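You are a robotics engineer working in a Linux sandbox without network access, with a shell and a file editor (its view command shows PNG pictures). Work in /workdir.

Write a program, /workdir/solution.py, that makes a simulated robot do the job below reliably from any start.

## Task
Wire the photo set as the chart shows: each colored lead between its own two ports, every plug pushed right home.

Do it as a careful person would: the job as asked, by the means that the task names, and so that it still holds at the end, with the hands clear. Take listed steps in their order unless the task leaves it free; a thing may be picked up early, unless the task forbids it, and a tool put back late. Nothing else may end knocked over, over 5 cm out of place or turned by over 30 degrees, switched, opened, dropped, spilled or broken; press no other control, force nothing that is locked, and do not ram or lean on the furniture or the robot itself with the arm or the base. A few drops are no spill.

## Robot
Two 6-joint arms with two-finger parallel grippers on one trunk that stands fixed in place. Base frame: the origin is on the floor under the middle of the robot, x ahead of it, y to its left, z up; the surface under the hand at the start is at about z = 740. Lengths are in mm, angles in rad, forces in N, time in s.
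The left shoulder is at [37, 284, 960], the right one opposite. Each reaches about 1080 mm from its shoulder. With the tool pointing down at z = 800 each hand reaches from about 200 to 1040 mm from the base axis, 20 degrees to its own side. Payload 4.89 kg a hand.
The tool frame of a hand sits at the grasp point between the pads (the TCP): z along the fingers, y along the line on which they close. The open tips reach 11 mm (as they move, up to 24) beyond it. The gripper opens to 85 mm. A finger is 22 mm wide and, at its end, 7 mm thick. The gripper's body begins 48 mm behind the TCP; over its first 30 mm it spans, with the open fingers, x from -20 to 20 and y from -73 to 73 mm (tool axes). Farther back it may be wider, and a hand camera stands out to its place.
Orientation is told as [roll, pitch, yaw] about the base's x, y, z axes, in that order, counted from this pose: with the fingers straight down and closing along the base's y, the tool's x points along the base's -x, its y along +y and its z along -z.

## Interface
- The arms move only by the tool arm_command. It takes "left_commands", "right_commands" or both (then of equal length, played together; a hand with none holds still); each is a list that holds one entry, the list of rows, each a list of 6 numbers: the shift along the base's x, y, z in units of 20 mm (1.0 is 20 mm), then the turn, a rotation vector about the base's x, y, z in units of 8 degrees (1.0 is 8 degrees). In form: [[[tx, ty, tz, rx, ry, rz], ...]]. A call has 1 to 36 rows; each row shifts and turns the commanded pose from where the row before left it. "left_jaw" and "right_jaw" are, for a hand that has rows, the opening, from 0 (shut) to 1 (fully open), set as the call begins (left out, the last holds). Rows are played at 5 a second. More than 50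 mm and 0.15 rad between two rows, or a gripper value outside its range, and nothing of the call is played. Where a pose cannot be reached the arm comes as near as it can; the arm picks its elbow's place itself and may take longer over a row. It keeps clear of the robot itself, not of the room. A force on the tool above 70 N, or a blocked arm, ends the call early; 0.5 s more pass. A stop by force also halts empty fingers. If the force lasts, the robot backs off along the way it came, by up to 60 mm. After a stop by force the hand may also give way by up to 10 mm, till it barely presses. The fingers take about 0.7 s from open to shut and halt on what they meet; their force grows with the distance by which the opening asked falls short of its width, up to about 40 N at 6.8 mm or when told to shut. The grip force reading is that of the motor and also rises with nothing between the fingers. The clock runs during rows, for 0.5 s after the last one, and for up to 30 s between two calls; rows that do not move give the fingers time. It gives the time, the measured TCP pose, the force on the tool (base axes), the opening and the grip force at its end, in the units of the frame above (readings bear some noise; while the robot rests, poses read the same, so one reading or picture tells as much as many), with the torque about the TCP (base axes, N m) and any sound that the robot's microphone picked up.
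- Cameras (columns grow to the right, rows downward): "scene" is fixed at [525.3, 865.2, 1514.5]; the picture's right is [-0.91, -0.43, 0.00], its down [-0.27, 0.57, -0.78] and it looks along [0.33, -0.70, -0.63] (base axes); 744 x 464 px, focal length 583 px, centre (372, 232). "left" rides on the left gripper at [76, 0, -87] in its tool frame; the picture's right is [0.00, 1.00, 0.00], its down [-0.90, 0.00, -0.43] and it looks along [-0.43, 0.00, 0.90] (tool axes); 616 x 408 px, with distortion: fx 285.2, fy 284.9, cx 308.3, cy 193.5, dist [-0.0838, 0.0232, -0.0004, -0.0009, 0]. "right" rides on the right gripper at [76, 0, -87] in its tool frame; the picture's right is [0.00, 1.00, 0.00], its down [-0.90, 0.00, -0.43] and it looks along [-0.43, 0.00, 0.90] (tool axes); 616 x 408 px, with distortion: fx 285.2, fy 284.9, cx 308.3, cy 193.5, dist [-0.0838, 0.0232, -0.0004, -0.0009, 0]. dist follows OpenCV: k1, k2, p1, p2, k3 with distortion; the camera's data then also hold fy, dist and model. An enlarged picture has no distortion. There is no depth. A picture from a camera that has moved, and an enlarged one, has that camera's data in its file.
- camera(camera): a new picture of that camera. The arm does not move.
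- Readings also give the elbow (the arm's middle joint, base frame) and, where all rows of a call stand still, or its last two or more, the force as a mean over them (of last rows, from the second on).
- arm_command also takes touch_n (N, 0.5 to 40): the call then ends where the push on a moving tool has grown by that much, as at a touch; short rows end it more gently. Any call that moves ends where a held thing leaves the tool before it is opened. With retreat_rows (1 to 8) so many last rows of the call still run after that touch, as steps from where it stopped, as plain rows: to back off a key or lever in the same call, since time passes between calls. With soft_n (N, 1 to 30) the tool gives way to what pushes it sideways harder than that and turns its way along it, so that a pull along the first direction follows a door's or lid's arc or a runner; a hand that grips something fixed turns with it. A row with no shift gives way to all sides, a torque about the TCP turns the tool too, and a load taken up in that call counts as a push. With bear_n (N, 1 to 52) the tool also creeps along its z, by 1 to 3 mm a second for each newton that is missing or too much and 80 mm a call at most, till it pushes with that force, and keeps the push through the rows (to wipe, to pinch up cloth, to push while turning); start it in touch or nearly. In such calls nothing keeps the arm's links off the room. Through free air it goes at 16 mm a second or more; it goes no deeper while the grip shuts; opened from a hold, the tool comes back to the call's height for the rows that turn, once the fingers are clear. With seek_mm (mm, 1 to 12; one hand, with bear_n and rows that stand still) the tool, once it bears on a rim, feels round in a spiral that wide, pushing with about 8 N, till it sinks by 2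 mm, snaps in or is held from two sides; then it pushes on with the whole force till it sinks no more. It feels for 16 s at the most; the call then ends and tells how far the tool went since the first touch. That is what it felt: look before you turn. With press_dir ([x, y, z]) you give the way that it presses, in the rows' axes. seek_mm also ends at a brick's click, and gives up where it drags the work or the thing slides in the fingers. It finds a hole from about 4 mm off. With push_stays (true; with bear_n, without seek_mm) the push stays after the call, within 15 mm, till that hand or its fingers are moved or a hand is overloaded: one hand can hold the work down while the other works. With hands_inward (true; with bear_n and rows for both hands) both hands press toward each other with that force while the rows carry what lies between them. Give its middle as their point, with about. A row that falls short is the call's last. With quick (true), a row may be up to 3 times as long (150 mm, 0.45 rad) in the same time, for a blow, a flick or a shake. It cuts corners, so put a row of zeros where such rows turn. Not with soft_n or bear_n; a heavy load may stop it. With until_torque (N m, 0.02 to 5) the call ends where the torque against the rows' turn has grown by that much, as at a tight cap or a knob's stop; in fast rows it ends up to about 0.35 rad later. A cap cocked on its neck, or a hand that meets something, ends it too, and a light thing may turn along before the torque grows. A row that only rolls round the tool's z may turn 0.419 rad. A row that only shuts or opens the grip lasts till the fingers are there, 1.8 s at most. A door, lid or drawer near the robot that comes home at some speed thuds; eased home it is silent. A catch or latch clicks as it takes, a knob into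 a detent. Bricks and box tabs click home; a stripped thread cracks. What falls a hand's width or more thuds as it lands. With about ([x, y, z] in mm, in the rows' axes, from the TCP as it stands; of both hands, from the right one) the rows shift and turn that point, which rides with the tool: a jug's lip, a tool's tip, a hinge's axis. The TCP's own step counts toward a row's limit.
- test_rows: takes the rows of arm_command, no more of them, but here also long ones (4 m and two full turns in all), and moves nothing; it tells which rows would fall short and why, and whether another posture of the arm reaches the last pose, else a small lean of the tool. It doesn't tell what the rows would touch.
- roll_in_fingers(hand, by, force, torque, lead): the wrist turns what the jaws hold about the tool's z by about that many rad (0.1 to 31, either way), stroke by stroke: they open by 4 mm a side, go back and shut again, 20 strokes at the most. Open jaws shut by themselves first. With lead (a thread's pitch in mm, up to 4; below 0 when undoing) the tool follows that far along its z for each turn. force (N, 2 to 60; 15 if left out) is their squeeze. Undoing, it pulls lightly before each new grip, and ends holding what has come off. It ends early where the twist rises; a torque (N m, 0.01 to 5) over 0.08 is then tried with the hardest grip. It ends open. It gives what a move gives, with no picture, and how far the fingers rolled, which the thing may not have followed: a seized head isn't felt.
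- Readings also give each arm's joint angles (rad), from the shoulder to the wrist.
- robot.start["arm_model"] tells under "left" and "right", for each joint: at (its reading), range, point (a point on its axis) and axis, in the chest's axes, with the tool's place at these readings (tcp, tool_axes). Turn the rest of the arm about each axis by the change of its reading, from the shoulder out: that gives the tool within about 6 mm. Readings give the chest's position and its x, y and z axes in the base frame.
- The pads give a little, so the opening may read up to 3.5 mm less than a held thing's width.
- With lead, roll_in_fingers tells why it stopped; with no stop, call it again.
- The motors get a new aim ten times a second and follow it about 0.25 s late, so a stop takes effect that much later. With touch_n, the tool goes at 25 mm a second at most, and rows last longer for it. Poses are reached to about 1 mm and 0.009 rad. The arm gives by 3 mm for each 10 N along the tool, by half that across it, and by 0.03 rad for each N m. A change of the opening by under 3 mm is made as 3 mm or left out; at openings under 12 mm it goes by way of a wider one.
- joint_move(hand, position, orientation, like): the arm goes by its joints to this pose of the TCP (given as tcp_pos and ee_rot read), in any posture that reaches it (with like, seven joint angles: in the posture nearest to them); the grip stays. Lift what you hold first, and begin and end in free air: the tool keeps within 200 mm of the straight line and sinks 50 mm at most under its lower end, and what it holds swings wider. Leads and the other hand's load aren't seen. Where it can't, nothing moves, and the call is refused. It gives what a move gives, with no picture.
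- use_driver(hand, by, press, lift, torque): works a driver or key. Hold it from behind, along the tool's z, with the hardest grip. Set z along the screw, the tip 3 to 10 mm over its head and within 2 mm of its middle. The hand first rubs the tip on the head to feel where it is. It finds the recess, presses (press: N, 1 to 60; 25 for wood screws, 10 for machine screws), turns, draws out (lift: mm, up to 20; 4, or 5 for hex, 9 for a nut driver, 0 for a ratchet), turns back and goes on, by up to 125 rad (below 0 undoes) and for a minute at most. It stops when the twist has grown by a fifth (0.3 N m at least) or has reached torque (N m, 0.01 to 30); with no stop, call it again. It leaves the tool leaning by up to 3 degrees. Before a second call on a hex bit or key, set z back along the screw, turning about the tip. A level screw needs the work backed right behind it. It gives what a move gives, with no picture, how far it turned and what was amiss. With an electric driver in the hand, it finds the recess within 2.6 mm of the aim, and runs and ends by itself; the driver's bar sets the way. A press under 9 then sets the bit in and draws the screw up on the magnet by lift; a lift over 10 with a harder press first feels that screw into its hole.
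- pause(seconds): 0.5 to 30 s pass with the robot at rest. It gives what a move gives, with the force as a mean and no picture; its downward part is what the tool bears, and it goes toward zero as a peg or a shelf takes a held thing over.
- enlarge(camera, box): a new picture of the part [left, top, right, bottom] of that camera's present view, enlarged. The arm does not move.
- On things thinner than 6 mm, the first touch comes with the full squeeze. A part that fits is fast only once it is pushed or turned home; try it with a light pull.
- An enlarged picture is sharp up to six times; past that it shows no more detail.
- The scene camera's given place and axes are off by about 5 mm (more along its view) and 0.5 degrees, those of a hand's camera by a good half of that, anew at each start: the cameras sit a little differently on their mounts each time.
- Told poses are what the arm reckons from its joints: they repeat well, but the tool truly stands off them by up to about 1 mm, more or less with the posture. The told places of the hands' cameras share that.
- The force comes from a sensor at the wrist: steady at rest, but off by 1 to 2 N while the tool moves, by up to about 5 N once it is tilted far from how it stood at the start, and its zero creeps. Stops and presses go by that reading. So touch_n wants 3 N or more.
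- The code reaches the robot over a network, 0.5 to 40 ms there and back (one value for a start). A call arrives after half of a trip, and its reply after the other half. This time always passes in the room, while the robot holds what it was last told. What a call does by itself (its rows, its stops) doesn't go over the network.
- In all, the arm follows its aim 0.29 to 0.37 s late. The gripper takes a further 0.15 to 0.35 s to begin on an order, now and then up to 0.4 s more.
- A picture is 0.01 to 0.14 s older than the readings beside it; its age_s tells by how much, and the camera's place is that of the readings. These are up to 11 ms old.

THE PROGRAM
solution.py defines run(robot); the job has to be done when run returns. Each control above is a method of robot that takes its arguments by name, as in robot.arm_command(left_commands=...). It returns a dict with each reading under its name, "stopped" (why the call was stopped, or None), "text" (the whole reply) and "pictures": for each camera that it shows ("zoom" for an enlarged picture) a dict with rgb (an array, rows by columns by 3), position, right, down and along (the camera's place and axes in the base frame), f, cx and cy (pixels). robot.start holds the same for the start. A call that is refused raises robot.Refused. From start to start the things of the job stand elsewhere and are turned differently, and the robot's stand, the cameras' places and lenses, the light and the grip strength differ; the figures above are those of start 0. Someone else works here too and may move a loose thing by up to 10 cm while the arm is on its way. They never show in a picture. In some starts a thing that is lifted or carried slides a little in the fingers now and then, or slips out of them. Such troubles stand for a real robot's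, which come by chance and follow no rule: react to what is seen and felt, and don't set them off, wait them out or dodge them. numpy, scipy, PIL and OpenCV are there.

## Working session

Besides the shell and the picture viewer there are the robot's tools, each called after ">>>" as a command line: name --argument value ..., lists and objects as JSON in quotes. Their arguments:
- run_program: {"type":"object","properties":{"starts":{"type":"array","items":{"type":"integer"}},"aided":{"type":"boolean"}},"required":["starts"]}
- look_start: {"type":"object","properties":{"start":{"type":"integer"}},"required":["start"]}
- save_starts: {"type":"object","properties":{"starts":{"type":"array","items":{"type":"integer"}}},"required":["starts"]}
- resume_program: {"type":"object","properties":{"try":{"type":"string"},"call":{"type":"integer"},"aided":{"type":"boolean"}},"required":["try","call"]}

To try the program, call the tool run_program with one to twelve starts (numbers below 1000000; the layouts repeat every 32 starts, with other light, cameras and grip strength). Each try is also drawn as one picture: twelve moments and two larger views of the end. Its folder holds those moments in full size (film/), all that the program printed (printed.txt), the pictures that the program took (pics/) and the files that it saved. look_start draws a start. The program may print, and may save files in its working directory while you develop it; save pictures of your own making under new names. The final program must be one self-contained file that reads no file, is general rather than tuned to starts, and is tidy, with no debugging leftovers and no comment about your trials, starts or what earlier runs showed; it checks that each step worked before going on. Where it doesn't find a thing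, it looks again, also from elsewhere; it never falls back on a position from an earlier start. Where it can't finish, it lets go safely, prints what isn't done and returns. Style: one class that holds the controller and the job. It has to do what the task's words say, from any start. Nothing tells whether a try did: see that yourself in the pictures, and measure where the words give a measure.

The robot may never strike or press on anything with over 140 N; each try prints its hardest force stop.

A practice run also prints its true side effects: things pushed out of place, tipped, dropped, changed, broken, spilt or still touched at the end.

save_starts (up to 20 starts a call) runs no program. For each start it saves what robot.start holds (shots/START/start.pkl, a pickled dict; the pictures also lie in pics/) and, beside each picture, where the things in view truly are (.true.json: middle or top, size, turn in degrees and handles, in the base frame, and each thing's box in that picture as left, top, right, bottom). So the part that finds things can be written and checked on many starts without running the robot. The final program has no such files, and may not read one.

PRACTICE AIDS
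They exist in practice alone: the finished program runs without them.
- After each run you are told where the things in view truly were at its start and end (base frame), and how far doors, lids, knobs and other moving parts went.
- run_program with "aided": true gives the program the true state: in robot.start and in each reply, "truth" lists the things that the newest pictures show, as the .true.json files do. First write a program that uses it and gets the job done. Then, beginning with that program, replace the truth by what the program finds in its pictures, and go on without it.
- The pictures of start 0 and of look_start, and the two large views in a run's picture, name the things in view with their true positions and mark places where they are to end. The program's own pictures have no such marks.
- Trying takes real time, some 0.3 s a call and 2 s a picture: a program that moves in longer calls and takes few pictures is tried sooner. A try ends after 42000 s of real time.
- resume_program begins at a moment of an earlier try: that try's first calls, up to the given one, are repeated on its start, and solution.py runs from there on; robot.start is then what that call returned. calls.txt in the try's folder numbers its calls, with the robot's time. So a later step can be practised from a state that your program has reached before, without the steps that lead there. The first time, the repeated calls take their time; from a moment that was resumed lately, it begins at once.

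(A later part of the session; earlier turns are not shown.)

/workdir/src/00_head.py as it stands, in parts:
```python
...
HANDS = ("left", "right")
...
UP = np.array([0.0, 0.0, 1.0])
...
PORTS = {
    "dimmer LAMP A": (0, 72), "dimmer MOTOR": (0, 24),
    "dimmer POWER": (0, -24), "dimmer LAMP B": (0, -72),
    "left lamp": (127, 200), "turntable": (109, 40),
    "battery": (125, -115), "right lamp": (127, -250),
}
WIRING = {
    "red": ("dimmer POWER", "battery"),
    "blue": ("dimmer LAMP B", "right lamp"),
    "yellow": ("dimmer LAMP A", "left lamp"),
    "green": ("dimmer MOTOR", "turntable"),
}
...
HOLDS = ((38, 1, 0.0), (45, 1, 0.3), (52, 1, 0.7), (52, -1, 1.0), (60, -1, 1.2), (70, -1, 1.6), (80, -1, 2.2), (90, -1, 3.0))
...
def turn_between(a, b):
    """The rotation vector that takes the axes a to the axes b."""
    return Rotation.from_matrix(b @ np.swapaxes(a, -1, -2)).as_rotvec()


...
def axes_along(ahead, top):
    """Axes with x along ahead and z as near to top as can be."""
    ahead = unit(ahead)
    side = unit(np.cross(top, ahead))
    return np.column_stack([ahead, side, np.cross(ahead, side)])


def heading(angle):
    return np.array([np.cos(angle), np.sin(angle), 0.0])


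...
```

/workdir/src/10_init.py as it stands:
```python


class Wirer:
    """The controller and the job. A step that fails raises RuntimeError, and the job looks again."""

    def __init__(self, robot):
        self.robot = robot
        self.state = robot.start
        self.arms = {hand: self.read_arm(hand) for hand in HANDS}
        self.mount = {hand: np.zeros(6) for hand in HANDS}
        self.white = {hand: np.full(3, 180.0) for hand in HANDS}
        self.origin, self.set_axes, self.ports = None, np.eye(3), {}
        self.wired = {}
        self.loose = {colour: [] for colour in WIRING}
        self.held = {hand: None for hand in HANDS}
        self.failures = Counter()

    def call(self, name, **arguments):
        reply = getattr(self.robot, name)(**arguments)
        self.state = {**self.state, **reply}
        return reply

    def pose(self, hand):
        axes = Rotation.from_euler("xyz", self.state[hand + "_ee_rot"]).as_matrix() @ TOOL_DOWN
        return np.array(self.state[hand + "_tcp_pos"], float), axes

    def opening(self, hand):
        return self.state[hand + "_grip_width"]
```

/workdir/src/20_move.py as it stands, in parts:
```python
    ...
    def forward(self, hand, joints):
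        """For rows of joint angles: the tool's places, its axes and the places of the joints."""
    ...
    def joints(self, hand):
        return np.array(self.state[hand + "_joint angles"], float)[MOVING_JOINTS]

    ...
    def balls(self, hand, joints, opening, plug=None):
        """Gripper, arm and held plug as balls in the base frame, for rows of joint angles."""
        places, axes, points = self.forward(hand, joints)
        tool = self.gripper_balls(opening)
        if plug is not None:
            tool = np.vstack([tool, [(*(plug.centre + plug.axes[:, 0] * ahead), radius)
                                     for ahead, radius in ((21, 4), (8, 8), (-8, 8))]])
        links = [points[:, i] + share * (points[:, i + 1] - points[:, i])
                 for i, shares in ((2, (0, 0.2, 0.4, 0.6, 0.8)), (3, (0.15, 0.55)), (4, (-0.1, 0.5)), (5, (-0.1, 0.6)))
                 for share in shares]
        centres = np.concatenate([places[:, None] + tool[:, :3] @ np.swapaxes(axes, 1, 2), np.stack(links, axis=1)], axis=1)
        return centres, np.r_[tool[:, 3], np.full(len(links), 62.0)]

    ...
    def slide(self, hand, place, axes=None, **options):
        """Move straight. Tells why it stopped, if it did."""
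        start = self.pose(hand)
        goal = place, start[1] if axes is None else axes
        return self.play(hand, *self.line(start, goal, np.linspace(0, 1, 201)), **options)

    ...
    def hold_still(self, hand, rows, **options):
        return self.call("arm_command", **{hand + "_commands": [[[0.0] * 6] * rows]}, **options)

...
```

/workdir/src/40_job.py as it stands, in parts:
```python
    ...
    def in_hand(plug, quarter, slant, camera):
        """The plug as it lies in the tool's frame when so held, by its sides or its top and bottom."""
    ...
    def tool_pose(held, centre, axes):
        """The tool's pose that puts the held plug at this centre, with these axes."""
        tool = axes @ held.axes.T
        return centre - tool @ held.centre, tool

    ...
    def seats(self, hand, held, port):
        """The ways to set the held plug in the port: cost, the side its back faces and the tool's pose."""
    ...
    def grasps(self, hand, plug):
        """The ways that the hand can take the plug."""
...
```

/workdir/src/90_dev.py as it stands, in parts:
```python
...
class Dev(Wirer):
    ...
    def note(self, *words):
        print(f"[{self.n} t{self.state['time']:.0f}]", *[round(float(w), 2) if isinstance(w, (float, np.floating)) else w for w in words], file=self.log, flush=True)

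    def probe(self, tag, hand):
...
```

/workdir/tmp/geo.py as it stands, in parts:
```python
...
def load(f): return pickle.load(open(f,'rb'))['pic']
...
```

```bash
cd /workdir && cut -c1-260 runs/010_start0/log.txt
```

```text
[14 t23] origin [788.6  -21.18 740.27]
[20 t33]   loose red [ -84. -178.    7.] dir 84 tilt [ 0. -0.] (18.0, 13.0) fit 0.96 True
[20 t33]   loose red [-138. -172.    7.] dir 85 tilt [-0.  0.] (18.0, 13.0) fit 0.8 True
[20 t33]   loose blue [  59. -229.    7.] dir 88 tilt [-0. -4.] (13.0, 13.0) fit 0.95 True
[20 t33]   loose blue [   5. -227.    7.] dir 88 tilt [ 0. -5.] (13.0, 13.0) fit 0.95 True
[20 t33]   loose yellow [-13. 176.   6.] dir -97 tilt [1. 0.] (13.0, 13.0) fit 0.81 True
[20 t33]   loose yellow [ 41. 169.   7.] dir -98 tilt [2. 1.] (13.0, 13.0) fit 0.74 True
[20 t33] plan red battery ('red', 'right', 38, 1) open 36.0 lean 270.0 cost 2.52
[22 t40] close [ 704.69 -197.44  746.77] [-0.51  1.53  0.  ] [ 0.   -0.    0.01] fit 0.96 True
[25 t46] grip 18.0 39.5
[28 t59]   truth hover off(plug axes) [ 1.03 -0.53  0.51] tilt 2 yaw -180.0
[30 t68] seek None [-2.12 -0.65  3.94] None [-2.2, -1.3, -4.0] stopped in row 3 (right hand): it sank and bears again, or is held from two sides; the commanded pose is now the measured one
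[33 t76]   call arm_command ['right_commands', 'bear_n', 'seek_mm', 'press_dir'] snap stopped in row 3 (right hand): it sank and bears again, or is held from two sides; the commanded pose is now the measured one
[33 t76] seek None [-0.62 -2.85 -4.26] snap [-0.6, -3.0, -13.2] stopped in row 3 (right hand): it sank and bears again, or is held from two sides; the commanded pose is now the measured one
[42 t94]   loose red [-120. -167.    6.] dir 180 tilt [0. 2.] (18.0, 13.0) fit 0.87 True
[42 t94]   loose blue [   5. -228.    7.] dir 88 tilt [-0. -5.] (13.0, 13.0) fit 0.95 True
[42 t94]   loose blue [  60. -229.    6.] dir 88 tilt [-0. -5.] (13.0, 13.0) fit 0.74 True
[42 t94]   loose yellow [-12. 176.   6.] dir -97 tilt [1. 0.] (13.0, 13.0) fit 0.9 True
[42 t94]   loose green [-56. 166.  20.] dir -96 tilt [-16.  -3.] (13.0, 13.0) fit 0.93 False
[42 t94]   loose green [-55. 179.   6.] dir -96 tilt [ 0. -0.] (13.0, 13.0) fit 0.93 True
[42 t94] plan red dimmer POWER ('red', 'right', 38, 1) open 36.0 lean 270.0 cost 6.64
[44 t100] close [ 668.77 -187.89  746.77] [-0.21  0.77  0.  ] [ 0.  0. -0.] fit 0.96 True
[47 t106] grip 18.0 39.9
[50 t117]   truth hover off(plug axes) [0.83 0.25 0.2 ] tilt 0 yaw 179.0
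[52 t130] seek None [-1.23 -4.52  0.84] None [-1.1, -5.2, -6.8] stopped in row 3 (right hand): it sank and bears again, or is held from two sides; the commanded pose is now the measured one
[55 t138]   call arm_command ['right_commands', 'bear_n', 'seek_mm', 'press_dir'] snap stopped in row 3 (right hand): it sank and bears again, or is held from two sides; the commanded pose is now the measured one
[55 t138] seek None [-0.33 -1.92 -4.56] snap [-0.6, -2.8, -13.0] stopped in row 3 (right hand): it sank and bears again, or is held from two sides; the commanded pose is now the measured one
[65 t159]   loose blue [  62. -232.    6.] dir 91 tilt [ 2. -1.] (13.0, 13.0) fit 0.81 True
[65 t159]   loose blue [   8. -232.    6.] dir 91 tilt [ 1. -1.] (13.0, 13.0) fit 0.8 True
[65 t159]   loose yellow [-11. 173.   6.] dir -97 tilt [-0.  1.] (13.0, 13.0) fit 0.96 True
[65 t159]   loose yellow [ 43. 165.   6.] dir -97 tilt [-0.  1.] (13.0, 13.0) fit 0.96 True
[65 t159]   loose green [-53. 175.   6.] dir -97 tilt [-0.  4.] (13.0, 13.0) fit 0.95 True
[65 t159]   loose green [-106.  182.    6.] dir -97 tilt [-0. -1.] (13.0, 13.0) fit 0.89 True
[65 t159] plan green turntable ('green', 'left', 38, 1) open 31.0 lean 180.0 cost 0.58
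[67 t167] close [735.2  152.85 746.77] [ 0.06 -0.84  0.  ] [ 0.    0.   -0.01] fit 0.98 True
[70 t173] grip 13.3 39.3
[73 t185]   truth hover off(plug axes) [-1.14  0.3  -0.16] tilt 0 yaw 90.0
[75 t200] seek None [-5.92 -0.02 -1.05] None [-5.4, -0.5, -6.3] stopped in row 3 (left hand): it sank and bears again, or is held from two sides; the commanded pose is now the measured one
[76 t202]   call arm_command ['left_commands', 'touch_n'] None stopped in row 1 (left hand): the force on the tool changed by as much as was asked; the commanded pose now lies on the row's line, as far along as the tool got
[77 t203]   call arm_command ['left_commands', 'touch_n'] None stopped in row 2 (left hand): the force on the tool changed by as much as was asked; the commanded pose now lies on the row's line, as far along as the tool got
[78 t210] seek stopped in row 2 (left hand): the force on the tool changed by as much as was asked; the commanded pose now lies on the row's line, as far along as the tool got [-10.22   0.18  -6.25] None [-5.0, 0.2, -6.5] stopped in row 3 (left hand): the forc
[79 t211] TROUBLE green the plug did not go into turntable
[80 t211]   truth lost off(plug axes) [-5.14  0.55 -2.28] tilt 11 yaw 91.0
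[89 t227]   loose yellow [ 43. 165.   7.] dir -98 tilt [-0.  2.] (13.0, 13.0) fit 0.97 True
[89 t227]   loose yellow [-11. 173.   7.] dir -97 tilt [-0.  1.] (13.0, 13.0) fit 0.95 True
[89 t227]   loose green [-101.  170.    6.] dir -165 tilt [1. 1.] (13.0, 13.0) fit 0.91 True
[89 t227]   loose green [119.  42.  40.] dir -111 tilt [-15.  11.] (13.0, 13.0) fit 0.9 False
[89 t227] plan green turntable ('green', 'left', 45, 1) open 31.0 lean 195.0 cost 2.24
[91 t234] close [686.85 148.66 746.77] [0.01 0.49 0.  ] [ 0. -0. -0.] fit 0.87 True
[94 t240] grip 13.3 39.6
[97 t253]   truth hover off(plug axes) [ 2.04 -0.3   0.63] tilt 1 yaw 105.0
[98 t255]   call arm_command ['left_commands', 'touch_n'] None stopped in row 1 (left hand): the force on the tool changed by as much as was asked; the commanded pose now lies on the row's line, as far along as the tool got
[99 t265] seek stopped in row 1 (left hand): the force on the tool changed by as much as was asked; the commanded pose now lies on the row's line, as far along as the tool got [-10.1   -0.61   7.08] None [-10.1, -1.2, -7.5] stopped in row 3 (left hand): it san
[102 t280]   call arm_command ['left_commands', 'bear_n', 'seek_mm', 'press_dir'] snap stopped in row 3 (left hand): it sank and bears again, or is held from two sides; the commanded pose is now the measured one
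[102 t280] seek None [-2.9  -1.21 -4.12] snap [-3.5, -1.7, -11.7] stopped in row 3 (left hand): it sank and bears again, or is held from two sides; the commanded pose is now the measured one
[111 t296]   loose yellow [-11. 173.   6.] dir -94 tilt [-0.  2.] (13.0, 13.0) fit 0.98 True
[111 t296]   loose yellow [ 43. 165.   6.] dir -98 tilt [-0.  2.] (13.0, 13.0) fit 0.97 True
[111 t296]   loose green [126.  29.  44.] dir -144 tilt [-8. -4.] (13.0, 13.0) fit 0.86 False
[111 t296] TROUBLE green no way to take a green plug to its port
[118 t312]   loose blue [  60. -229.    7.] dir 88 tilt [-0. -4.] (13.0, 13.0) fit 0.95 True
[118 t312]   loose blue [   5. -228.    7.] dir 88 tilt [ 0. -5.] (13.0, 13.0) fit 0.95 True
[118 t312]   loose yellow [-12. 176.   7.] dir -93 tilt [ 0. -0.] (13.0, 13.0) fit 0.9 True
[118 t312]   loose green [129.  28.  39.] dir -145 tilt [ 5. -1.] (13.0, 13.0) fit 0.88 False
[118 t312] plan blue right lamp ('blue', 'right', 38, 1) open 31.0 lean 120.0 cost 0.72
[120 t318] close [ 794.06 -248.04  746.77] [-0.66  0.7   0.  ] [ 0.   -0.    0.01] fit 0.97 True
[123 t324] grip 12.9 39.8
[126 t333]   truth hover off(plug axes) [ 1.34  0.14 -0.06] tilt 0 yaw 30.0
[128 t338]   call arm_command ['right_commands', 'bear_n', 'seek_mm', 'press_dir'] snap stopped in row 3 (right hand): it sank and bears again, or is held from two sides; the commanded pose is now the measured one
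[128 t338] seek None [-1.79  2.4  -0.56] snap [-1.3, 2.2, -9.8] stopped in row 3 (right hand): it sank and bears again, or is held from two sides; the commanded pose is now the measured one
[137 t356]   loose blue [  62. -228.    7.] dir 120 tilt [-0. -5.] (13.0, 13.0) fit 0.93 True
[137 t356]   loose yellow [-17. 158.  22.] dir -95 tilt [8. 4.] (13.0, 13.0) fit 0.91 False
[137 t356]   loose yellow [-13. 177.   7.] dir -94 tilt [0. 1.] (13.0, 13.0) fit 0.9 True
[137 t356]   loose green [128.  28.  40.] dir -144 tilt [ 6. -2.] (13.0, 13.0) fit 0.87 False
[137 t356] plan blue dimmer LAMP B ('blue', 'right', 80, -1) open 24.0 lean 285.0 cost 14.22
[139 t365] close [ 851.61 -247.71  746.77] [-0.03  0.89 -0.  ] [ 0.   -0.    0.02] fit 0.92 True
[142 t371] grip 13.3 40.1
[145 t383]   truth hover off(plug axes) [0.72 0.01 1.41] tilt 1 yaw -164.0
[147 t395]   call arm_command ['right_commands', 'bear_n', 'seek_mm', 'press_dir'] snap stopped in row 3 (right hand): it sank and bears again, or is held from two sides; the commanded pose is now the measured one
[147 t395] seek None [ 0.39  0.73 -0.57] snap [1.1, -0.7, -8.3] stopped in row 3 (right hand): it sank and bears again, or is held from two sides; the commanded pose is now the measured one
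[157 t416]   loose yellow [-11. 173.   6.] dir -94 tilt [-0.  2.] (13.0, 13.0) fit 0.98 True
[157 t416]   loose yellow [ 43. 165.   6.] dir -98 tilt [-0.  2.] (13.0, 13.0) fit 0.97 True
[157 t416]   loose green [126.  29.  44.] dir -147 tilt [-5. -6.] (13.0, 13.0) fit 0.86 False
[157 t416] plan yellow left lamp ('yellow', 'left', 38, 1) open 31.0 lean 240.0 cost 0.68
[159 t422] close [777.06 151.52 746.77] [ 0.26 -0.5   0.  ] [ 0.   -0.   -0.01] fit 0.98 True
[162 t429] grip 13.3 40.0
[165 t438]   truth hover off(plug axes) [-0.4   0.47 -0.99] tilt 1 yaw 150.0
[167 t444]   call arm_command ['left_commands', 'bear_n', 'seek_mm', 'press_dir'] snap stopped in row 3 (left hand): it sank and bears again, or is held from two sides; the commanded pose is now the measured one
[167 t444] seek None [-0.88 -2.59 -2.05] snap [-0.7, -1.9, -8.4] stopped in row 3 (left hand): it sank and bears again, or is held from two sides; the commanded pose is now the measured one
[176 t461]   loose yellow [ 45. 165.   7.] dir -123 tilt [-1.  1.] (13.0, 13.0) fit 0.96 True
[176 t461]   loose green [127.  29.  44.] dir -143 tilt [-9. -4.] (13.0, 13.0) fit 0.85 False
[176 t461] plan yellow dimmer LAMP A ('yellow', 'left', 70, -1) open 31.0 lean 210.0 cost 8.02
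[178 t470] close [834.18 144.03 746.77] [ 0.94 -0.12  0.  ] [-0.    0.   -0.02] fit 0.96 True
[181 t477] grip 12.9 39.9
[184 t486]   truth hover off(plug axes) [1.91 0.02 0.12] tilt 1 yaw 121.0
[186 t491] seek None [-0.14  0.5   7.49] None [-0.3, 0.0, 1.0] stopped in row 3 (left hand): the arm was blocked (forearm on something outside); the commanded pose is now the measured one
[189 t496] seek None [-0.14  0.8   7.09] None [-0.2, -0.1, 0.5] stopped in row 3 (left hand): the arm was blocked (forearm on something outside); the commanded pose is now the measured one
[190 t497] TROUBLE yellow the plug did not go into dimmer LAMP A
[191 t497]   truth lost off(plug axes) [1.77 0.11 0.05] tilt 0 yaw 121.0
[200 t516]   loose yellow [35. 45. 40.] dir 158 tilt [3. 2.] (13.0, 13.0) fit 0.91 False
[200 t516]   loose green [170.  86.  34.] dir -107 tilt [20. -5.] (13.0, 13.0) fit 0.71 False
[200 t516] TROUBLE yellow no way to take a yellow plug to its port
[201 t523] end cpu 36.78
```

View /workdir/runs/010_start0/film.png

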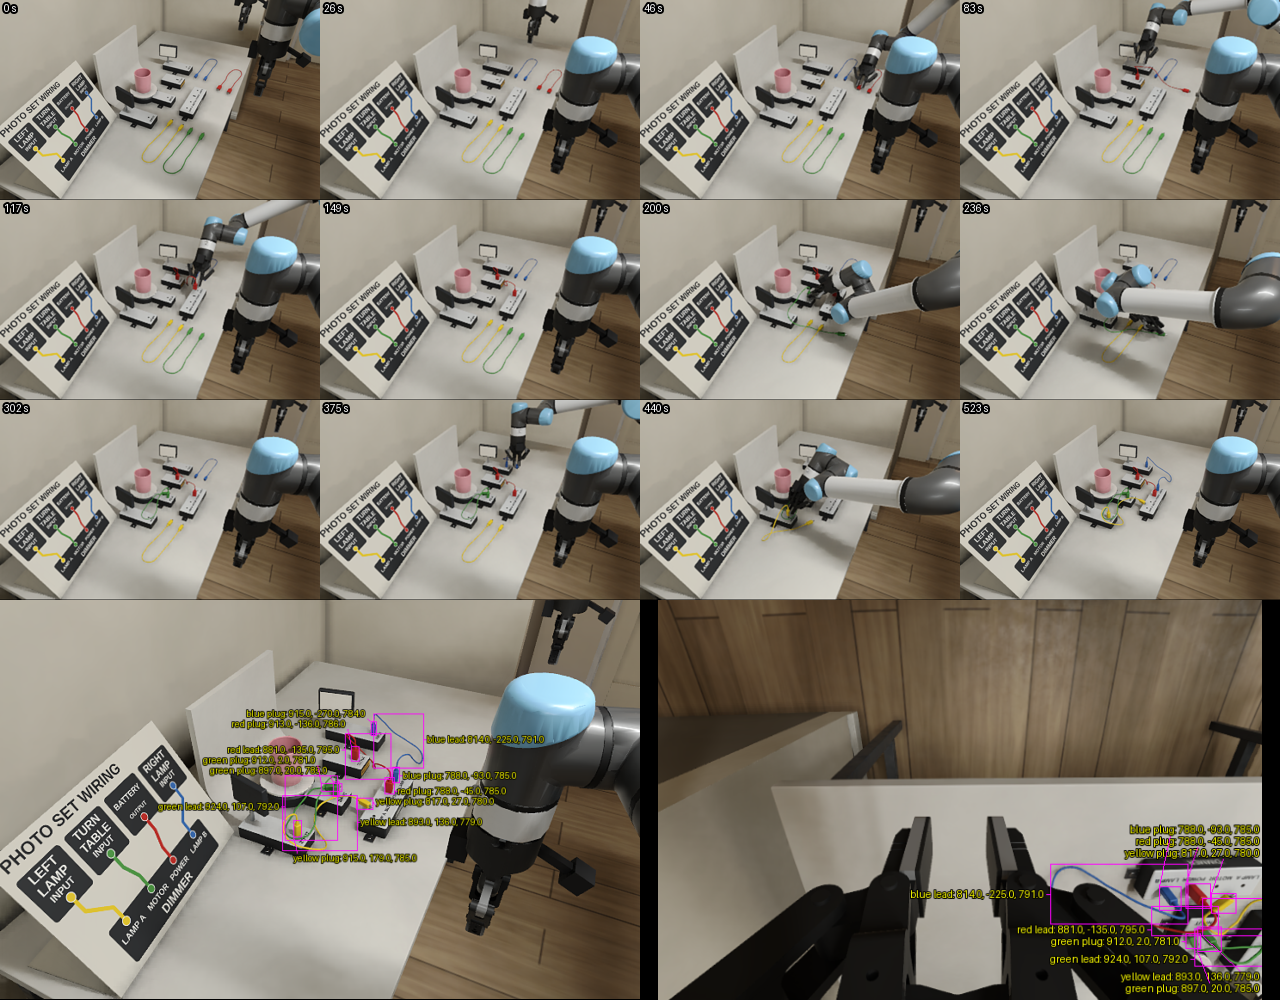

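```bash
cd /workdir && sed -n 70,80p runs/010_start0/calls.txt | cut -c1-200; cat > tmp/resume.py <<'E'


def resumed(robot, folder, call):
    start = pickle.load(open(f"/workdir/shots/{int(folder.split('start')[1]) % 32}/start.pkl", "rb"))
    state, pics, mount, origin, set_axes, ports, wired, held = pickle.load(open(f"/workdir/runs/{folder}/s{call:03d}.pkl", "rb"))
    class R:
        Refused = robot.Refused
        def __getattr__(s, k): return getattr(robot, k)
    r = R(); r.start = dict(start, **({"truth": []} if "truth" in robot.start else {}))
    job = Dev(r)
    job.state = state; job.mount = mount; job.origin = origin; job.set_axes = set_axes; job.ports = ports; job.wired = wired; job.held = held; job.n = call
    return job

E
cat > exp.sh <<'E'
#!/bin/sh
cd /workdir && cat src/00_head.py src/10_init.py src/20_move.py src/30_see.py src/40_job.py src/90_dev.py tmp/resume.py tmp/exp.py > solution.py && python3 -m py_compile solution.py && rm -rf __pycache__
E
chmod +x exp.sh
cat > tmp/exp.py <<'E'
def run(robot):
    j = resumed(robot, "010_start0", 73); h = "left"
    held = j.held[h]
    place, tool = j.tool_pose(held, j.ports["turntable"] + UP * 15, axes_along(-UP, j.set_axes @ heading(np.pi)))
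    j.slide(h, place + 13 * UP, tool)
    j.hold_still(h, 3); f0 = np.array(j.state[h + "_contact_force"]); t0 = np.array(j.state[h + "_wrist_torque"])
    j.note("start", j.pose(h)[0] - place, f0)
    for i in range(22):
        r = j.call("arm_command", left_commands=[[[0, 0, -1 / 20, 0, 0, 0], [0] * 6, [0] * 6]])
        p, R = j.pose(h)
        j.note(i, p - place, turn_between(tool, R) * 1000, np.array(r[h + "_contact_force"]) - f0, np.array(r[h + "_wrist_torque"]) - t0)
        if i % 4 == 3: j.probe("t", h)
        if r[h + "_contact_force"][2] > 50: break
    j.probe("t", h)
E
./exp.sh; python3 - <<'E'
import pickle,types,sys
src=''.join(open('src/'+f).read() for f in('00_head.py','10_init.py','20_move.py','30_see.py','40_job.py'))
exec(src); np.set_printoptions(precision=1,suppress=True,linewidth=170)
w=Wirer(types.SimpleNamespace(start=pickle.load(open('shots/0/start.pkl','rb'))))
st=pickle.load(open('runs/010_start0/s191.pkl','rb')); w.state=st[0]; w.origin=st[3]
print(w.forward('left',w.joints('left')[None])[2][0], w.joints('left'))
E
```

```text
70 173.3 s arm_command
71 176.4 s arm_command
72 185.4 s arm_command
73 185.4 s camera
74 187.2 s arm_command
75 200.3 s arm_command
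76 201.7 s arm_command
77 202.7 s arm_command
78 210.0 s arm_command
79 211.3 s arm_command
80 211.3 s camera
[[  60.1  420.1  959.9]
 [ -15.5  304.6  959.9]
 [ 385.3  198.9 1121.1]
 [ 592.    63.6  816.6]
 [ 522.5  -42.6  816.6]
 [ 574.6  -76.8  894.8]
 [ 655.8  -28.5  861.8]] [ 0.6  1.2  1.3  3.4  2.6 -2.5]
```

>>> resume_program --try "010_start0" --call 73 --aided true

```text
start 0: the program ran to its end; ended at 216 s after 30 calls; force stops 0; side effects: set green lead b is still touched; picture: runs/011_start0/film.png
truly, at the start (base frame, mm): yellow lead middle [821.0, 275.0, 742.0]; yellow plug middle [775.0, 147.0, 746.0], turned 172.0 degrees; yellow plug middle [829.0, 139.0, 746.0], turned 172.0 degrees; green lead middle [724.0, 285.0, 742.0]; green plug middle [679.0, 156.0, 746.0], turned 172.0 degrees; green plug middle [733.0, 149.0, 746.0], turned 172.0 degrees; red lead middle [665.0, -322.0, 742.0]; red plug middle [652.0, -187.0, 746.0], turned -6.0 degrees; red plug middle [705.0, -193.0, 746.0], turned -6.0 degrees; blue lead middle [817.0, -377.0, 742.0]; blue plug middle [795.0, -242.0, 746.0], turned -2.0 degrees; blue plug middle [849.0, -244.0, 746.0], turned -2.0 degrees
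truly, at the end (base frame, mm): yellow lead middle [821.0, 275.0, 742.0]; yellow plug middle [775.0, 147.0, 746.0], turned 172.0 degrees; yellow plug middle [829.0, 139.0, 746.0], turned 172.0 degrees; green lead middle [861.0, 140.0, 791.0]; green plug middle [681.0, 148.0, 746.0], turned 106.0 degrees; green plug middle [897.0, 19.0, 789.0], turned 91.0 degrees; red lead middle [880.0, -127.0, 796.0]; red plug middle [788.0, -45.0, 785.0], turned 180.0 degrees; red plug middle [913.0, -136.0, 786.0], turned 180.0 degrees; blue lead middle [817.0, -377.0, 742.0]; blue plug middle [795.0, -243.0, 746.0], turned -2.0 degrees; sample mug middle [1033.0, 2.0, 830.0], turned -70.0 degrees
```

```bash
cd /workdir && cut -c1-200 $(ls -d runs/* | tail -1)/log.txt
```

```text
[75 t188] start [-0.02 -0.02 13.35] [ 0.  -1.4  0.9]
[76 t189] 0 [-0.12  0.08 11.95] [-0.    0.23 -3.29] [-0.1  0.1 -0.1] [ 0.01 -0.01 -0.01]
[77 t190] 1 [-0.22 -0.32 11.25] [-0.    0.23 -3.29] [-0.4  0.1  0.2] [-0.01 -0.04  0.  ]
[78 t192] 2 [-0.12 -0.12  9.85] [-0.    0.23 -3.29] [-0.4  0.4  0. ] [-0.04 -0.05 -0.01]
[79 t193] 3 [-0.12 -0.12  9.05] [-0.    0.23 -3.29] [-0.4  0.4  0. ] [-0.04 -0.05 -0.02]
[80 t193]   truth t off(plug axes) [-0.94  0.    0.34] tilt 0 yaw 90.0
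[81 t194] 4 [ 0.08 -0.12  7.95] [-0.    0.23 -3.29] [-0.3  0.1 -0.2] [ 0.   -0.06  0.  ]
[82 t195] 5 [-0.22  0.28  7.45] [ 1.58  0.23 -2.06] [-1.3  1.3  0.9] [ 0.07 -0.02  0.03]
[83 t197] 6 [-0.22  0.08  7.25] [ 3.94  0.23 -0.21] [-1.8  2.7  1.6] [0.08 0.   0.02]
[84 t198] 7 [-0.62  0.38  6.55] [ 1.58 -3.77 -2.06] [-0.3  1.2  2.6] [ 0.04 -0.09  0.01]
[85 t198]   truth t off(plug axes) [-1.36 -0.45 -0.09] tilt 0 yaw 90.0
[86 t199] 8 [-0.52  0.18  6.35] [ 2.37 -1.77 -1.44] [-1.9  2.8  3.4] [ 0.09 -0.08  0.03]
[87 t200] 9 [-0.52  0.38  5.75] [ 1.58 -4.77 -2.06] [-0.6  1.2  4.1] [ 0.06 -0.14  0.03]
[88 t202] 10 [-0.42  0.28  5.35] [ 3.15 -4.77 -0.82] [-2.   2.5  6.4] [ 0.15 -0.04  0.09]
[89 t203] 11 [-0.52  0.48  5.15] [ 1.58 -6.77 -2.05] [-0.8  1.5  6.7] [ 0.04 -0.09  0.02]
[90 t203]   truth t off(plug axes) [-0.71 -0.35  0.06] tilt 0 yaw 90.0
[91 t204] 12 [-0.52  0.28  4.95] [ 3.15 -6.77 -0.82] [-2.1  3.4  8.1] [ 0.07 -0.04  0.04]
[92 t206] 13 [-0.42 -0.12  4.15] [ 3.94 -6.77 -0.2 ] [-2.7  3.1  9.2] [ 0.16 -0.07  0.09]
[93 t207] 14 [-0.42 -0.12  4.15] [ 3.17 -8.76  3.19] [-2.8  3.4  9.7] [ 0.15 -0.11  0.08]
[94 t208] 15 [-0.52 -0.12  3.85] [ 3.17 -8.76  3.19] [-3.   3.5 11.3] [ 0.16 -0.06  0.09]
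[95 t208]   truth t off(plug axes) [-0.97  0.17  0.1 ] tilt 0 yaw 91.0
[96 t210] 16 [-0.82  0.18  3.45] [  3.18 -10.76   4.19] [-3.7  4.  12.9] [ 0.14 -0.11  0.07]
[97 t211] 17 [-0.82  0.08  3.45] [  2.41 -12.77   3.57] [-3.9  4.  13.1] [ 0.15 -0.14  0.08]
[98 t212] 18 [-0.92  0.08  3.15] [  2.41 -12.77   3.57] [-4.   4.1 14.4] [ 0.15 -0.13  0.09]
[99 t214] 19 [-0.82  0.28  2.75] [  2.41 -13.77   3.57] [-4.5  4.3 15.9] [ 0.17 -0.16  0.09]
[100 t214]   truth t off(plug axes) [-0.98  0.57 -0.11] tilt 1 yaw 91.0
[101 t215] 20 [-0.92  0.28  2.35] [  3.2  -15.76   4.2 ] [-4.5  4.6 17.3] [ 0.15 -0.17  0.08]
[102 t216] 21 [-0.92  0.28  2.35] [  3.2  -17.76   4.2 ] [-5.1  4.3 17.7] [ 0.2  -0.24  0.11]
[103 t216]   truth t off(plug axes) [-1.3   0.59 -0.15] tilt 1 yaw 91.0
```

```bash
cd /workdir && cat > tmp/exp.py <<'E'
def run(robot):
    j = resumed(robot, "010_start0", 73); h = "left"
    held = j.held[h]
    place, tool = j.tool_pose(held, j.ports["turntable"] + UP * 15, axes_along(-UP, j.set_axes @ heading(np.pi)))
    j.slide(h, place + 13 * UP, tool)
    j.hold_still(h, 3); f0 = np.array(j.state[h + "_contact_force"]); t0 = np.array(j.state[h + "_wrist_torque"])
    j.note("start", j.pose(h)[0] - place, f0)
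    step = np.zeros(6); total = np.zeros(6)
    for i in range(16):
        step[2] = -3; total += step
        r = j.call("arm_command", left_commands=[[(step / np.r_[20, 20, 20, [np.radians(8)] * 3]).tolist(), [0] * 6, [0] * 6]])
        p, R = j.pose(h); f = np.array(r[h + "_contact_force"]) - f0
        j.note(i, p - place, turn_between(tool, R) * 1000, f, np.array(r[h + "_wrist_torque"]) - t0, "cmd", total[:3], total[3:] * 1000, j.opening(h))
        step = np.r_[0.3 * f[:2], 0, 0.7 * turn_between(R, tool)]
        if i % 3 == 2: j.probe("t", h)
        if f[2] > 58: break
    j.probe("t", h)
    j.call("arm_command", left_commands=[[(-total / np.r_[20, 20, 20, [np.radians(8)] * 3] * 0.35).tolist()] * 2 + [[0] * 6] * 2])
    j.note(j.pose(h)[0] - place, np.array(j.state[h + "_contact_force"]) - f0)
    j.probe("t", h)
E
./exp.sh
```

```text
(no output)
```

>>> resume_program --try "010_start0" --call 73 --aided true

```text
start 0: the program ran to its end; ended at 210 s after 26 calls; force stops 0; side effects: set green lead b is still touched; picture: runs/012_start0/film.png
truly, at the start (base frame, mm): yellow lead middle [821.0, 275.0, 742.0]; yellow plug middle [775.0, 147.0, 746.0], turned 172.0 degrees; yellow plug middle [829.0, 139.0, 746.0], turned 172.0 degrees; green lead middle [724.0, 285.0, 742.0]; green plug middle [679.0, 156.0, 746.0], turned 172.0 degrees; green plug middle [733.0, 149.0, 746.0], turned 172.0 degrees; red lead middle [665.0, -322.0, 742.0]; red plug middle [652.0, -187.0, 746.0], turned -6.0 degrees; red plug middle [705.0, -193.0, 746.0], turned -6.0 degrees; blue lead middle [817.0, -377.0, 742.0]; blue plug middle [795.0, -242.0, 746.0], turned -2.0 degrees; blue plug middle [849.0, -244.0, 746.0], turned -2.0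 degrees
truly, at the end (base frame, mm): yellow lead middle [821.0, 275.0, 742.0]; yellow plug middle [775.0, 147.0, 746.0], turned 172.0 degrees; yellow plug middle [829.0, 139.0, 746.0], turned 172.0 degrees; green lead middle [862.0, 141.0, 790.0]; green plug middle [681.0, 148.0, 746.0], turned 106.0 degrees; green plug middle [897.0, 20.0, 784.0], turned 90.0 degrees; red lead middle [880.0, -127.0, 796.0]; red plug middle [788.0, -45.0, 785.0], turned 180.0 degrees; red plug middle [913.0, -136.0, 786.0], turned 180.0 degrees; blue lead middle [817.0, -377.0, 742.0]; blue plug middle [795.0, -243.0, 746.0], turned -2.0 degrees; sample mug middle [1033.0, 2.0, 830.0], turned -70.0 degrees
```

```bash
cd /workdir && cut -c1-200 $(ls -d runs/* | tail -1)/log.txt
```

```text
[75 t188] start [-0.12 -0.02 13.55] [ 0.  -1.4  0.9]
[76 t189] 0 [-0.12 -0.02 10.35] [-0.    0.23 -3.29] [-0.1  0.2 -0.2] [ 0.01 -0.02 -0.02] cmd [ 0.  0. -3.] [0. 0. 0.] 12.9
[77 t190] 1 [-0.22  0.08  7.65] [1.57 0.23 6.94] [-1.1  1.2  0.7] [ 0.04 -0.01  0.02] cmd [-0.03  0.06 -6.  ] [ 0.   -0.16  2.3 ] 12.9
[78 t192] 2 [-0.82  0.58  6.25] [-5.47 -6.8  -0.62] [-1.   2.1  3.4] [ 0.03 -0.1   0.02] cmd [-0.36  0.42 -9.  ] [-1.1  -0.32 -2.55] 12.9
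[79 t192]   truth t off(plug axes) [-0.61 -0.35 -0.24] tilt 0 yaw 90.0
[80 t193] 3 [-0.72  0.38  5.05] [ 1.59 -8.77 -0.05] [-1.2  0.8  6.1] [ 0.04 -0.17  0.01] cmd [ -0.66   1.05 -12.  ] [ 2.72  4.44 -2.12] 12.9
[81 t194] 4 [-0.32  0.58  4.25] [-1.57 -1.78 -1.52] [ 0.6 -0.3  9.2] [ 0.   -0.27  0.  ] cmd [ -1.02   1.29 -15.  ] [ 1.61 10.58 -2.08] 12.9
[82 t195] 5 [-0.62  0.58  3.75] [-1.55 -5.78  0.47] [-0.8 -0.3 13. ] [ 0.04 -0.27  0.02] cmd [ -0.84   1.2  -18.  ] [ 2.71 11.83 -1.02] 12.9
[83 t195]   truth t off(plug axes) [-1.13 -0.26 -0.06] tilt 0 yaw 90.0
[84 t197] 6 [-0.72  0.48  2.85] [ -1.52 -10.78   0.47] [ 1.   0.3 15.7] [ 0.05 -0.33  0.05] cmd [ -1.08   1.11 -21.  ] [ 3.79 15.87 -1.35] 12.9
[85 t198] 7 [-0.62  0.48  2.05] [-1.55 -3.78  2.47] [-1.4  0.5 20.1] [ 0.02 -0.41  0.02] cmd [ -0.78   1.2  -24.  ] [ 4.86 23.42 -1.68] 12.9
[86 t199]   call arm_command ['left_commands'] snap None
[86 t199] 8 [-0.62  0.28 -1.95] [-1.54 -5.78  2.47] [ 0.2  1.  18.6] [ 0.03 -0.47  0.02] cmd [ -1.2    1.35 -27.  ] [ 5.95 26.07 -3.41] 12.9
[87 t199]   truth t off(plug axes) [-0.83 -0.52 -0.06] tilt 0 yaw 91.0
[88 t200] 9 [-0.62  0.38 -1.95] [-1.55 -6.78 -2.53] [-0.5  1.9 23.3] [ 0.04 -0.52  0.09] cmd [ -1.14   1.65 -30.  ] [ 7.03 30.12 -5.14] 12.9
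[89 t202] 10 [-0.52  0.38 -1.85] [ 0.   -1.77 -1.29] [-2.1 -0.4 27.7] [-0.02 -0.72  0.02] cmd [ -1.29   2.22 -33.  ] [ 8.11 34.86 -3.37] 12.9
[90 t203] 11 [-0.52  0.38 -1.95] [ 0.01 -3.77 -0.29] [-0.4  0.7 32.1] [-0.02 -0.63  0.01] cmd [ -1.92   2.1  -36.  ] [ 8.11 36.1  -2.46] 12.9
[91 t203]   truth t off(plug axes) [-0.86 -0.44  0.01] tilt 0 yaw 90.0
[92 t204] 12 [-0.62  0.28 -1.95] [ 0.02 -4.77 -0.29] [-0.6  1.4 37.1] [-0.02 -0.5  -0.01] cmd [ -2.04   2.31 -39.  ] [ 8.1  38.75 -2.26] 12.9
[93 t206] 13 [-0.62  0.38 -2.05] [ -1.53 -10.78  -0.53] [-0.2 -1.  41.2] [ 0.07 -0.56  0.06] cmd [ -2.22   2.73 -42.  ] [ 8.09 42.09 -2.06] 12.9
[94 t207] 14 [-0.62  0.28 -2.15] [  0.04 -10.77   0.71] [-1.5 -0.3 45.3] [ 0.02 -0.73  0.01] cmd [ -2.28   2.43 -45.  ] [ 9.16 49.63 -1.69] 12.9
[95 t207]   truth t off(plug axes) [-0.94 -0.53  0.03] tilt 0 yaw 90.0
[96 t208] 15 [-0.72  0.18 -3.75] [ 0.03 -6.77  3.71] [ 0.6  0.7 48.3] [ 0.03 -0.84  0.03] cmd [ -2.73   2.34 -48.  ] [ 9.14 57.18 -2.18] 12.9
[97 t208]   truth t off(plug axes) [-2.61 -0.57 -0.15] tilt 0 yaw 90.0
[98 t210] [-0.02  0.38 -2.95] [ 1.2 -0.3 -4. ]
[99 t210]   truth t off(plug axes) [-2.19 -0.37  0.21] tilt 1 yaw 90.0
```

```bash
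cd /workdir && python3 - <<'E'
s=open('src/20_move.py').read()
s=s.replace('''        return centres, np.r_[tool[:, 3], np.full(len(links), 62.0)]''','''        return centres, np.r_[tool[:, 3], np.full(7, 85.0), np.full(4, 58.0)]''')
open('src/20_move.py','w').write(s)
E
cat > tmp/tmap.py <<'E'
import pickle,time,types,json,sys
src=''.join(open('../src/'+f).read() for f in('00_head.py','10_init.py','20_move.py','30_see.py','40_job.py'))
exec(src); np.set_printoptions(precision=2,suppress=True,linewidth=170)
w=Wirer(types.SimpleNamespace(start=pickle.load(open(f'../shots/0/start.pkl','rb'))))
for oy in(-71,129):
  w.origin=np.array([788,oy,740.]); w.ports={k:w.origin+(x,y,34.5) for k,(x,y) in PORTS.items()}
  print('oy',oy,'      '+' '*10+'  '.join('%-24s'%str(h[:2]) for h in HOLDS[::2]+HOLDS[3:6:2]))
  for c,ps in WIRING.items():
    for port in ps:
      for hand in HANDS:
        out=[]
        for sl,cam,_ in HOLDS[::2]+HOLDS[3:6:2]:
            held=w.in_hand(SimpleNamespace(colour=c,size=(13.,13.)),0,sl,cam); s=['.']*24
            for cost,lean,_ in w.seats(hand,held,port): s[round(lean/np.pi*12)]=str(min(9,int(cost*2)))
            out.append(''.join(s))
        if any(set(o)!={'.'} for o in out): print('%-14s %-5s'%(port,hand),'  '.join(out))
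E
cd tmp && python3 tmap.py
```

```text
oy -71                 (38, 1)                   (52, 1)                   (60, -1)                  (80, -1)                  (52, -1)                  (70, -1)                
dimmer POWER   left  ....000000000000........  ....110200000000........  .....00000..0000........  ........................  ....100000.10000........  ...............0........
dimmer POWER   right ......1000000000000000..  .......20000000000003...  .......000001.0000000...  ...................3....  .......000000.0000000...  ........12.......000....
battery        left  ........1001............  ........1...5...........  .......14...............  ........................  .......100.12...........  ........................
battery        right .......100000000002.....  ........1...30000.......  ........0000..0000......  ........................  ........0000..0000......  ........................
dimmer LAMP B  left  ....200000000002........  ........0000000.........  .....00001.1000.........  ........................  .....00000.0000.........  ........................
dimmer LAMP B  right ......0000000000000000..  ........0000000000000...  .......00000..0000000...  ...................2....  ......1000001.0000000...  ........1..4..1..0005...
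right lamp     right ......1000000000000.....  ........00000000000.....  .......00001.000000.....  ........................  .......00001.000000.....  ................001.....
dimmer LAMP A  left  ....00000000000002......  ....2000000000000.......  ....000000..00000.......  ........................  ....000000..00000.......  .....00........01.......
dimmer LAMP A  right .......20000000000000...  ........000000000...0...  ........00000..000000...  ........................  ........00000..000000...  ........00..............
left lamp      left  ......00000000000.......  ......000000000.1.......  ......00000..0000.......  ........................  ......00000..0000.......  ......00........3.......
left lamp      right ............000001......  ...........1000.1.......  ...........2............  ........................  ...........10..000......  ........................
dimmer MOTOR   left  ....0000000000000.......  ....0000000000001.......  ....100000..0000........  ........................  ....000000..00001.......  .....00........0........
dimmer MOTOR   right .......000000000000001..  .......10000000002113...  ........00000.1000000...  ........................  .......100000.1000000...  ........00..............
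turntable      left  ......000000000.........  .......1004.............  ......0000..0002........  ........................  ......0000..0002........  ........................
turntable      right .........0000000000.....  .........04......2......  .........0000.10000.....  ........................  .........0000.10000.....  ........................
oy 129                 (38, 1)                   (52, 1)                   (60, -1)                  (80, -1)                  (52, -1)                  (70, -1)                
dimmer POWER   left  ...0000000000000000.....  ....01020000000000......  ....0000000.100000......  ........................  ....0000000.000000......  ..........4....301......
dimmer POWER   right .........000000000001...  .........000000000005...  .........0000..00000....  ........................  .........00001.000002...  .........0........10....
battery        left  .......000000001........  ........1...3000........  .......01.4.0001........  ........................  .......0001.0000........  ........................
battery        right ..........000000003.....  ............30000.......  ..........000..000......  ........................  .........2000.1000......  ........................
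dimmer LAMP B  left  ...100000000000000......  ........0000000000......  ....0000001.000002......  ........................  ....0000000.000000......  ............5..00.......
dimmer LAMP B  right ........1000000000000...  ........2000000000000...  .........0000..000001...  ........................  ........20000..000000...  .........0........00....
right lamp     left  .......0000002..........  ........000001..........  ......2.....21..........  ........................  .......000..01..........  ........................
right lamp     right ........00000000000.....  ........00000000000.....  ........0000..00000.....  ........................  ........00001.00000.....  ........0........00.....
dimmer LAMP A  left  ...00000000000000000....  ....2000000000000.......  ....0000000..000000.....  .....2..................  ....0000000..000000.....  .....000320..1..1.......
dimmer LAMP A  right ..........2000000000....  ..........2000000.......  ..........2000.10000....  ........................  ..........2000.10000....  ........................
left lamp      left  ......0000000000001.....  ......000000000.1.......  ......000000..0000......  ........................  ......000000.10000......  ......100...............
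dimmer MOTOR   left  ...00000000000000002....  ....000000000000022.....  ....0000000..00000......  .....3..................  ....0000000.1000001.....  ....5000..1..3..1.......
dimmer MOTOR   right ..........0000000000....  ..........0000000211....  ..........0001.10000....  ........................  ..........0000.00000....  ..........4.............
turntable      left  ......000000000000......  .......1004......4......  ......00000..0000.......  ........................  ......00000..00002......  .......4................
turntable      right ............100001......  .................2......  ............1..000......  ........................  ............01.000......  ........................
```

```bash
cd /workdir/tmp && cat > tmap2.py <<'E'
import pickle,time,types,json,sys
src=''.join(open('../src/'+f).read() for f in('00_head.py','10_init.py','20_move.py','30_see.py','40_job.py'))
exec(src); np.set_printoptions(precision=2,suppress=True,linewidth=170)
HOLDS=((38, 1, 0.0), (45, 1, 0.3), (52, 1, 0.7), (60,1,1),(52, -1, 1.0), (60, -1, 1.2), (66, -1, 1.6))
w=Wirer(types.SimpleNamespace(start=pickle.load(open(f'../shots/0/start.pkl','rb'))))
for oy in(30,):
  w.origin=np.array([788,oy,740.]); w.ports={k:w.origin+(x,y,34.5) for k,(x,y) in PORTS.items()}
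  for y in (300,220,150,0,-150,-220,-320):
    row=[]
    for x in (-130,-80,-30,20,60):
      s=''
      for a in range(0,360,20):
        p=SimpleNamespace(colour='green',size=(13.,13.),centre=w.origin+(x,y,6.5),axes=axes_along(heading(np.radians(a)),UP),flat=True)
        g=[g for h in HANDS for g in w.grasps(h,p)]
        s+='.' if not g else str(min(g,key=lambda g:g.cost).key[2]//10)
      row.append(s)
    print('%5d'%y,'  '.join(row))
E
python3 tmap2.py
```

```text
  300 333333333333333333  333333333433333333  533333345553333333  533333466665333333  533344666.66533333
  220 333333333333333333  333334434433333333  333344456653333333  333444666665433333  53346.........3333
  150 333333344333333333  333365555533333333  336665666653333333  566656666.66433333  6655566....66.6333
    0 333333345554333333  333356.66666.65333  ..................  ..................  6.................
 -150 333333333444333333  333333334665556333  333333346666656663  533333466...665666  633344.........456
 -220 333333333333333333  333333333454443333  333333335666544333  333333466.66644433  33336........54433
 -320 333333333333333333  333333333443333333  333333335555333333  533333356666533333  533333566..6666333
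```

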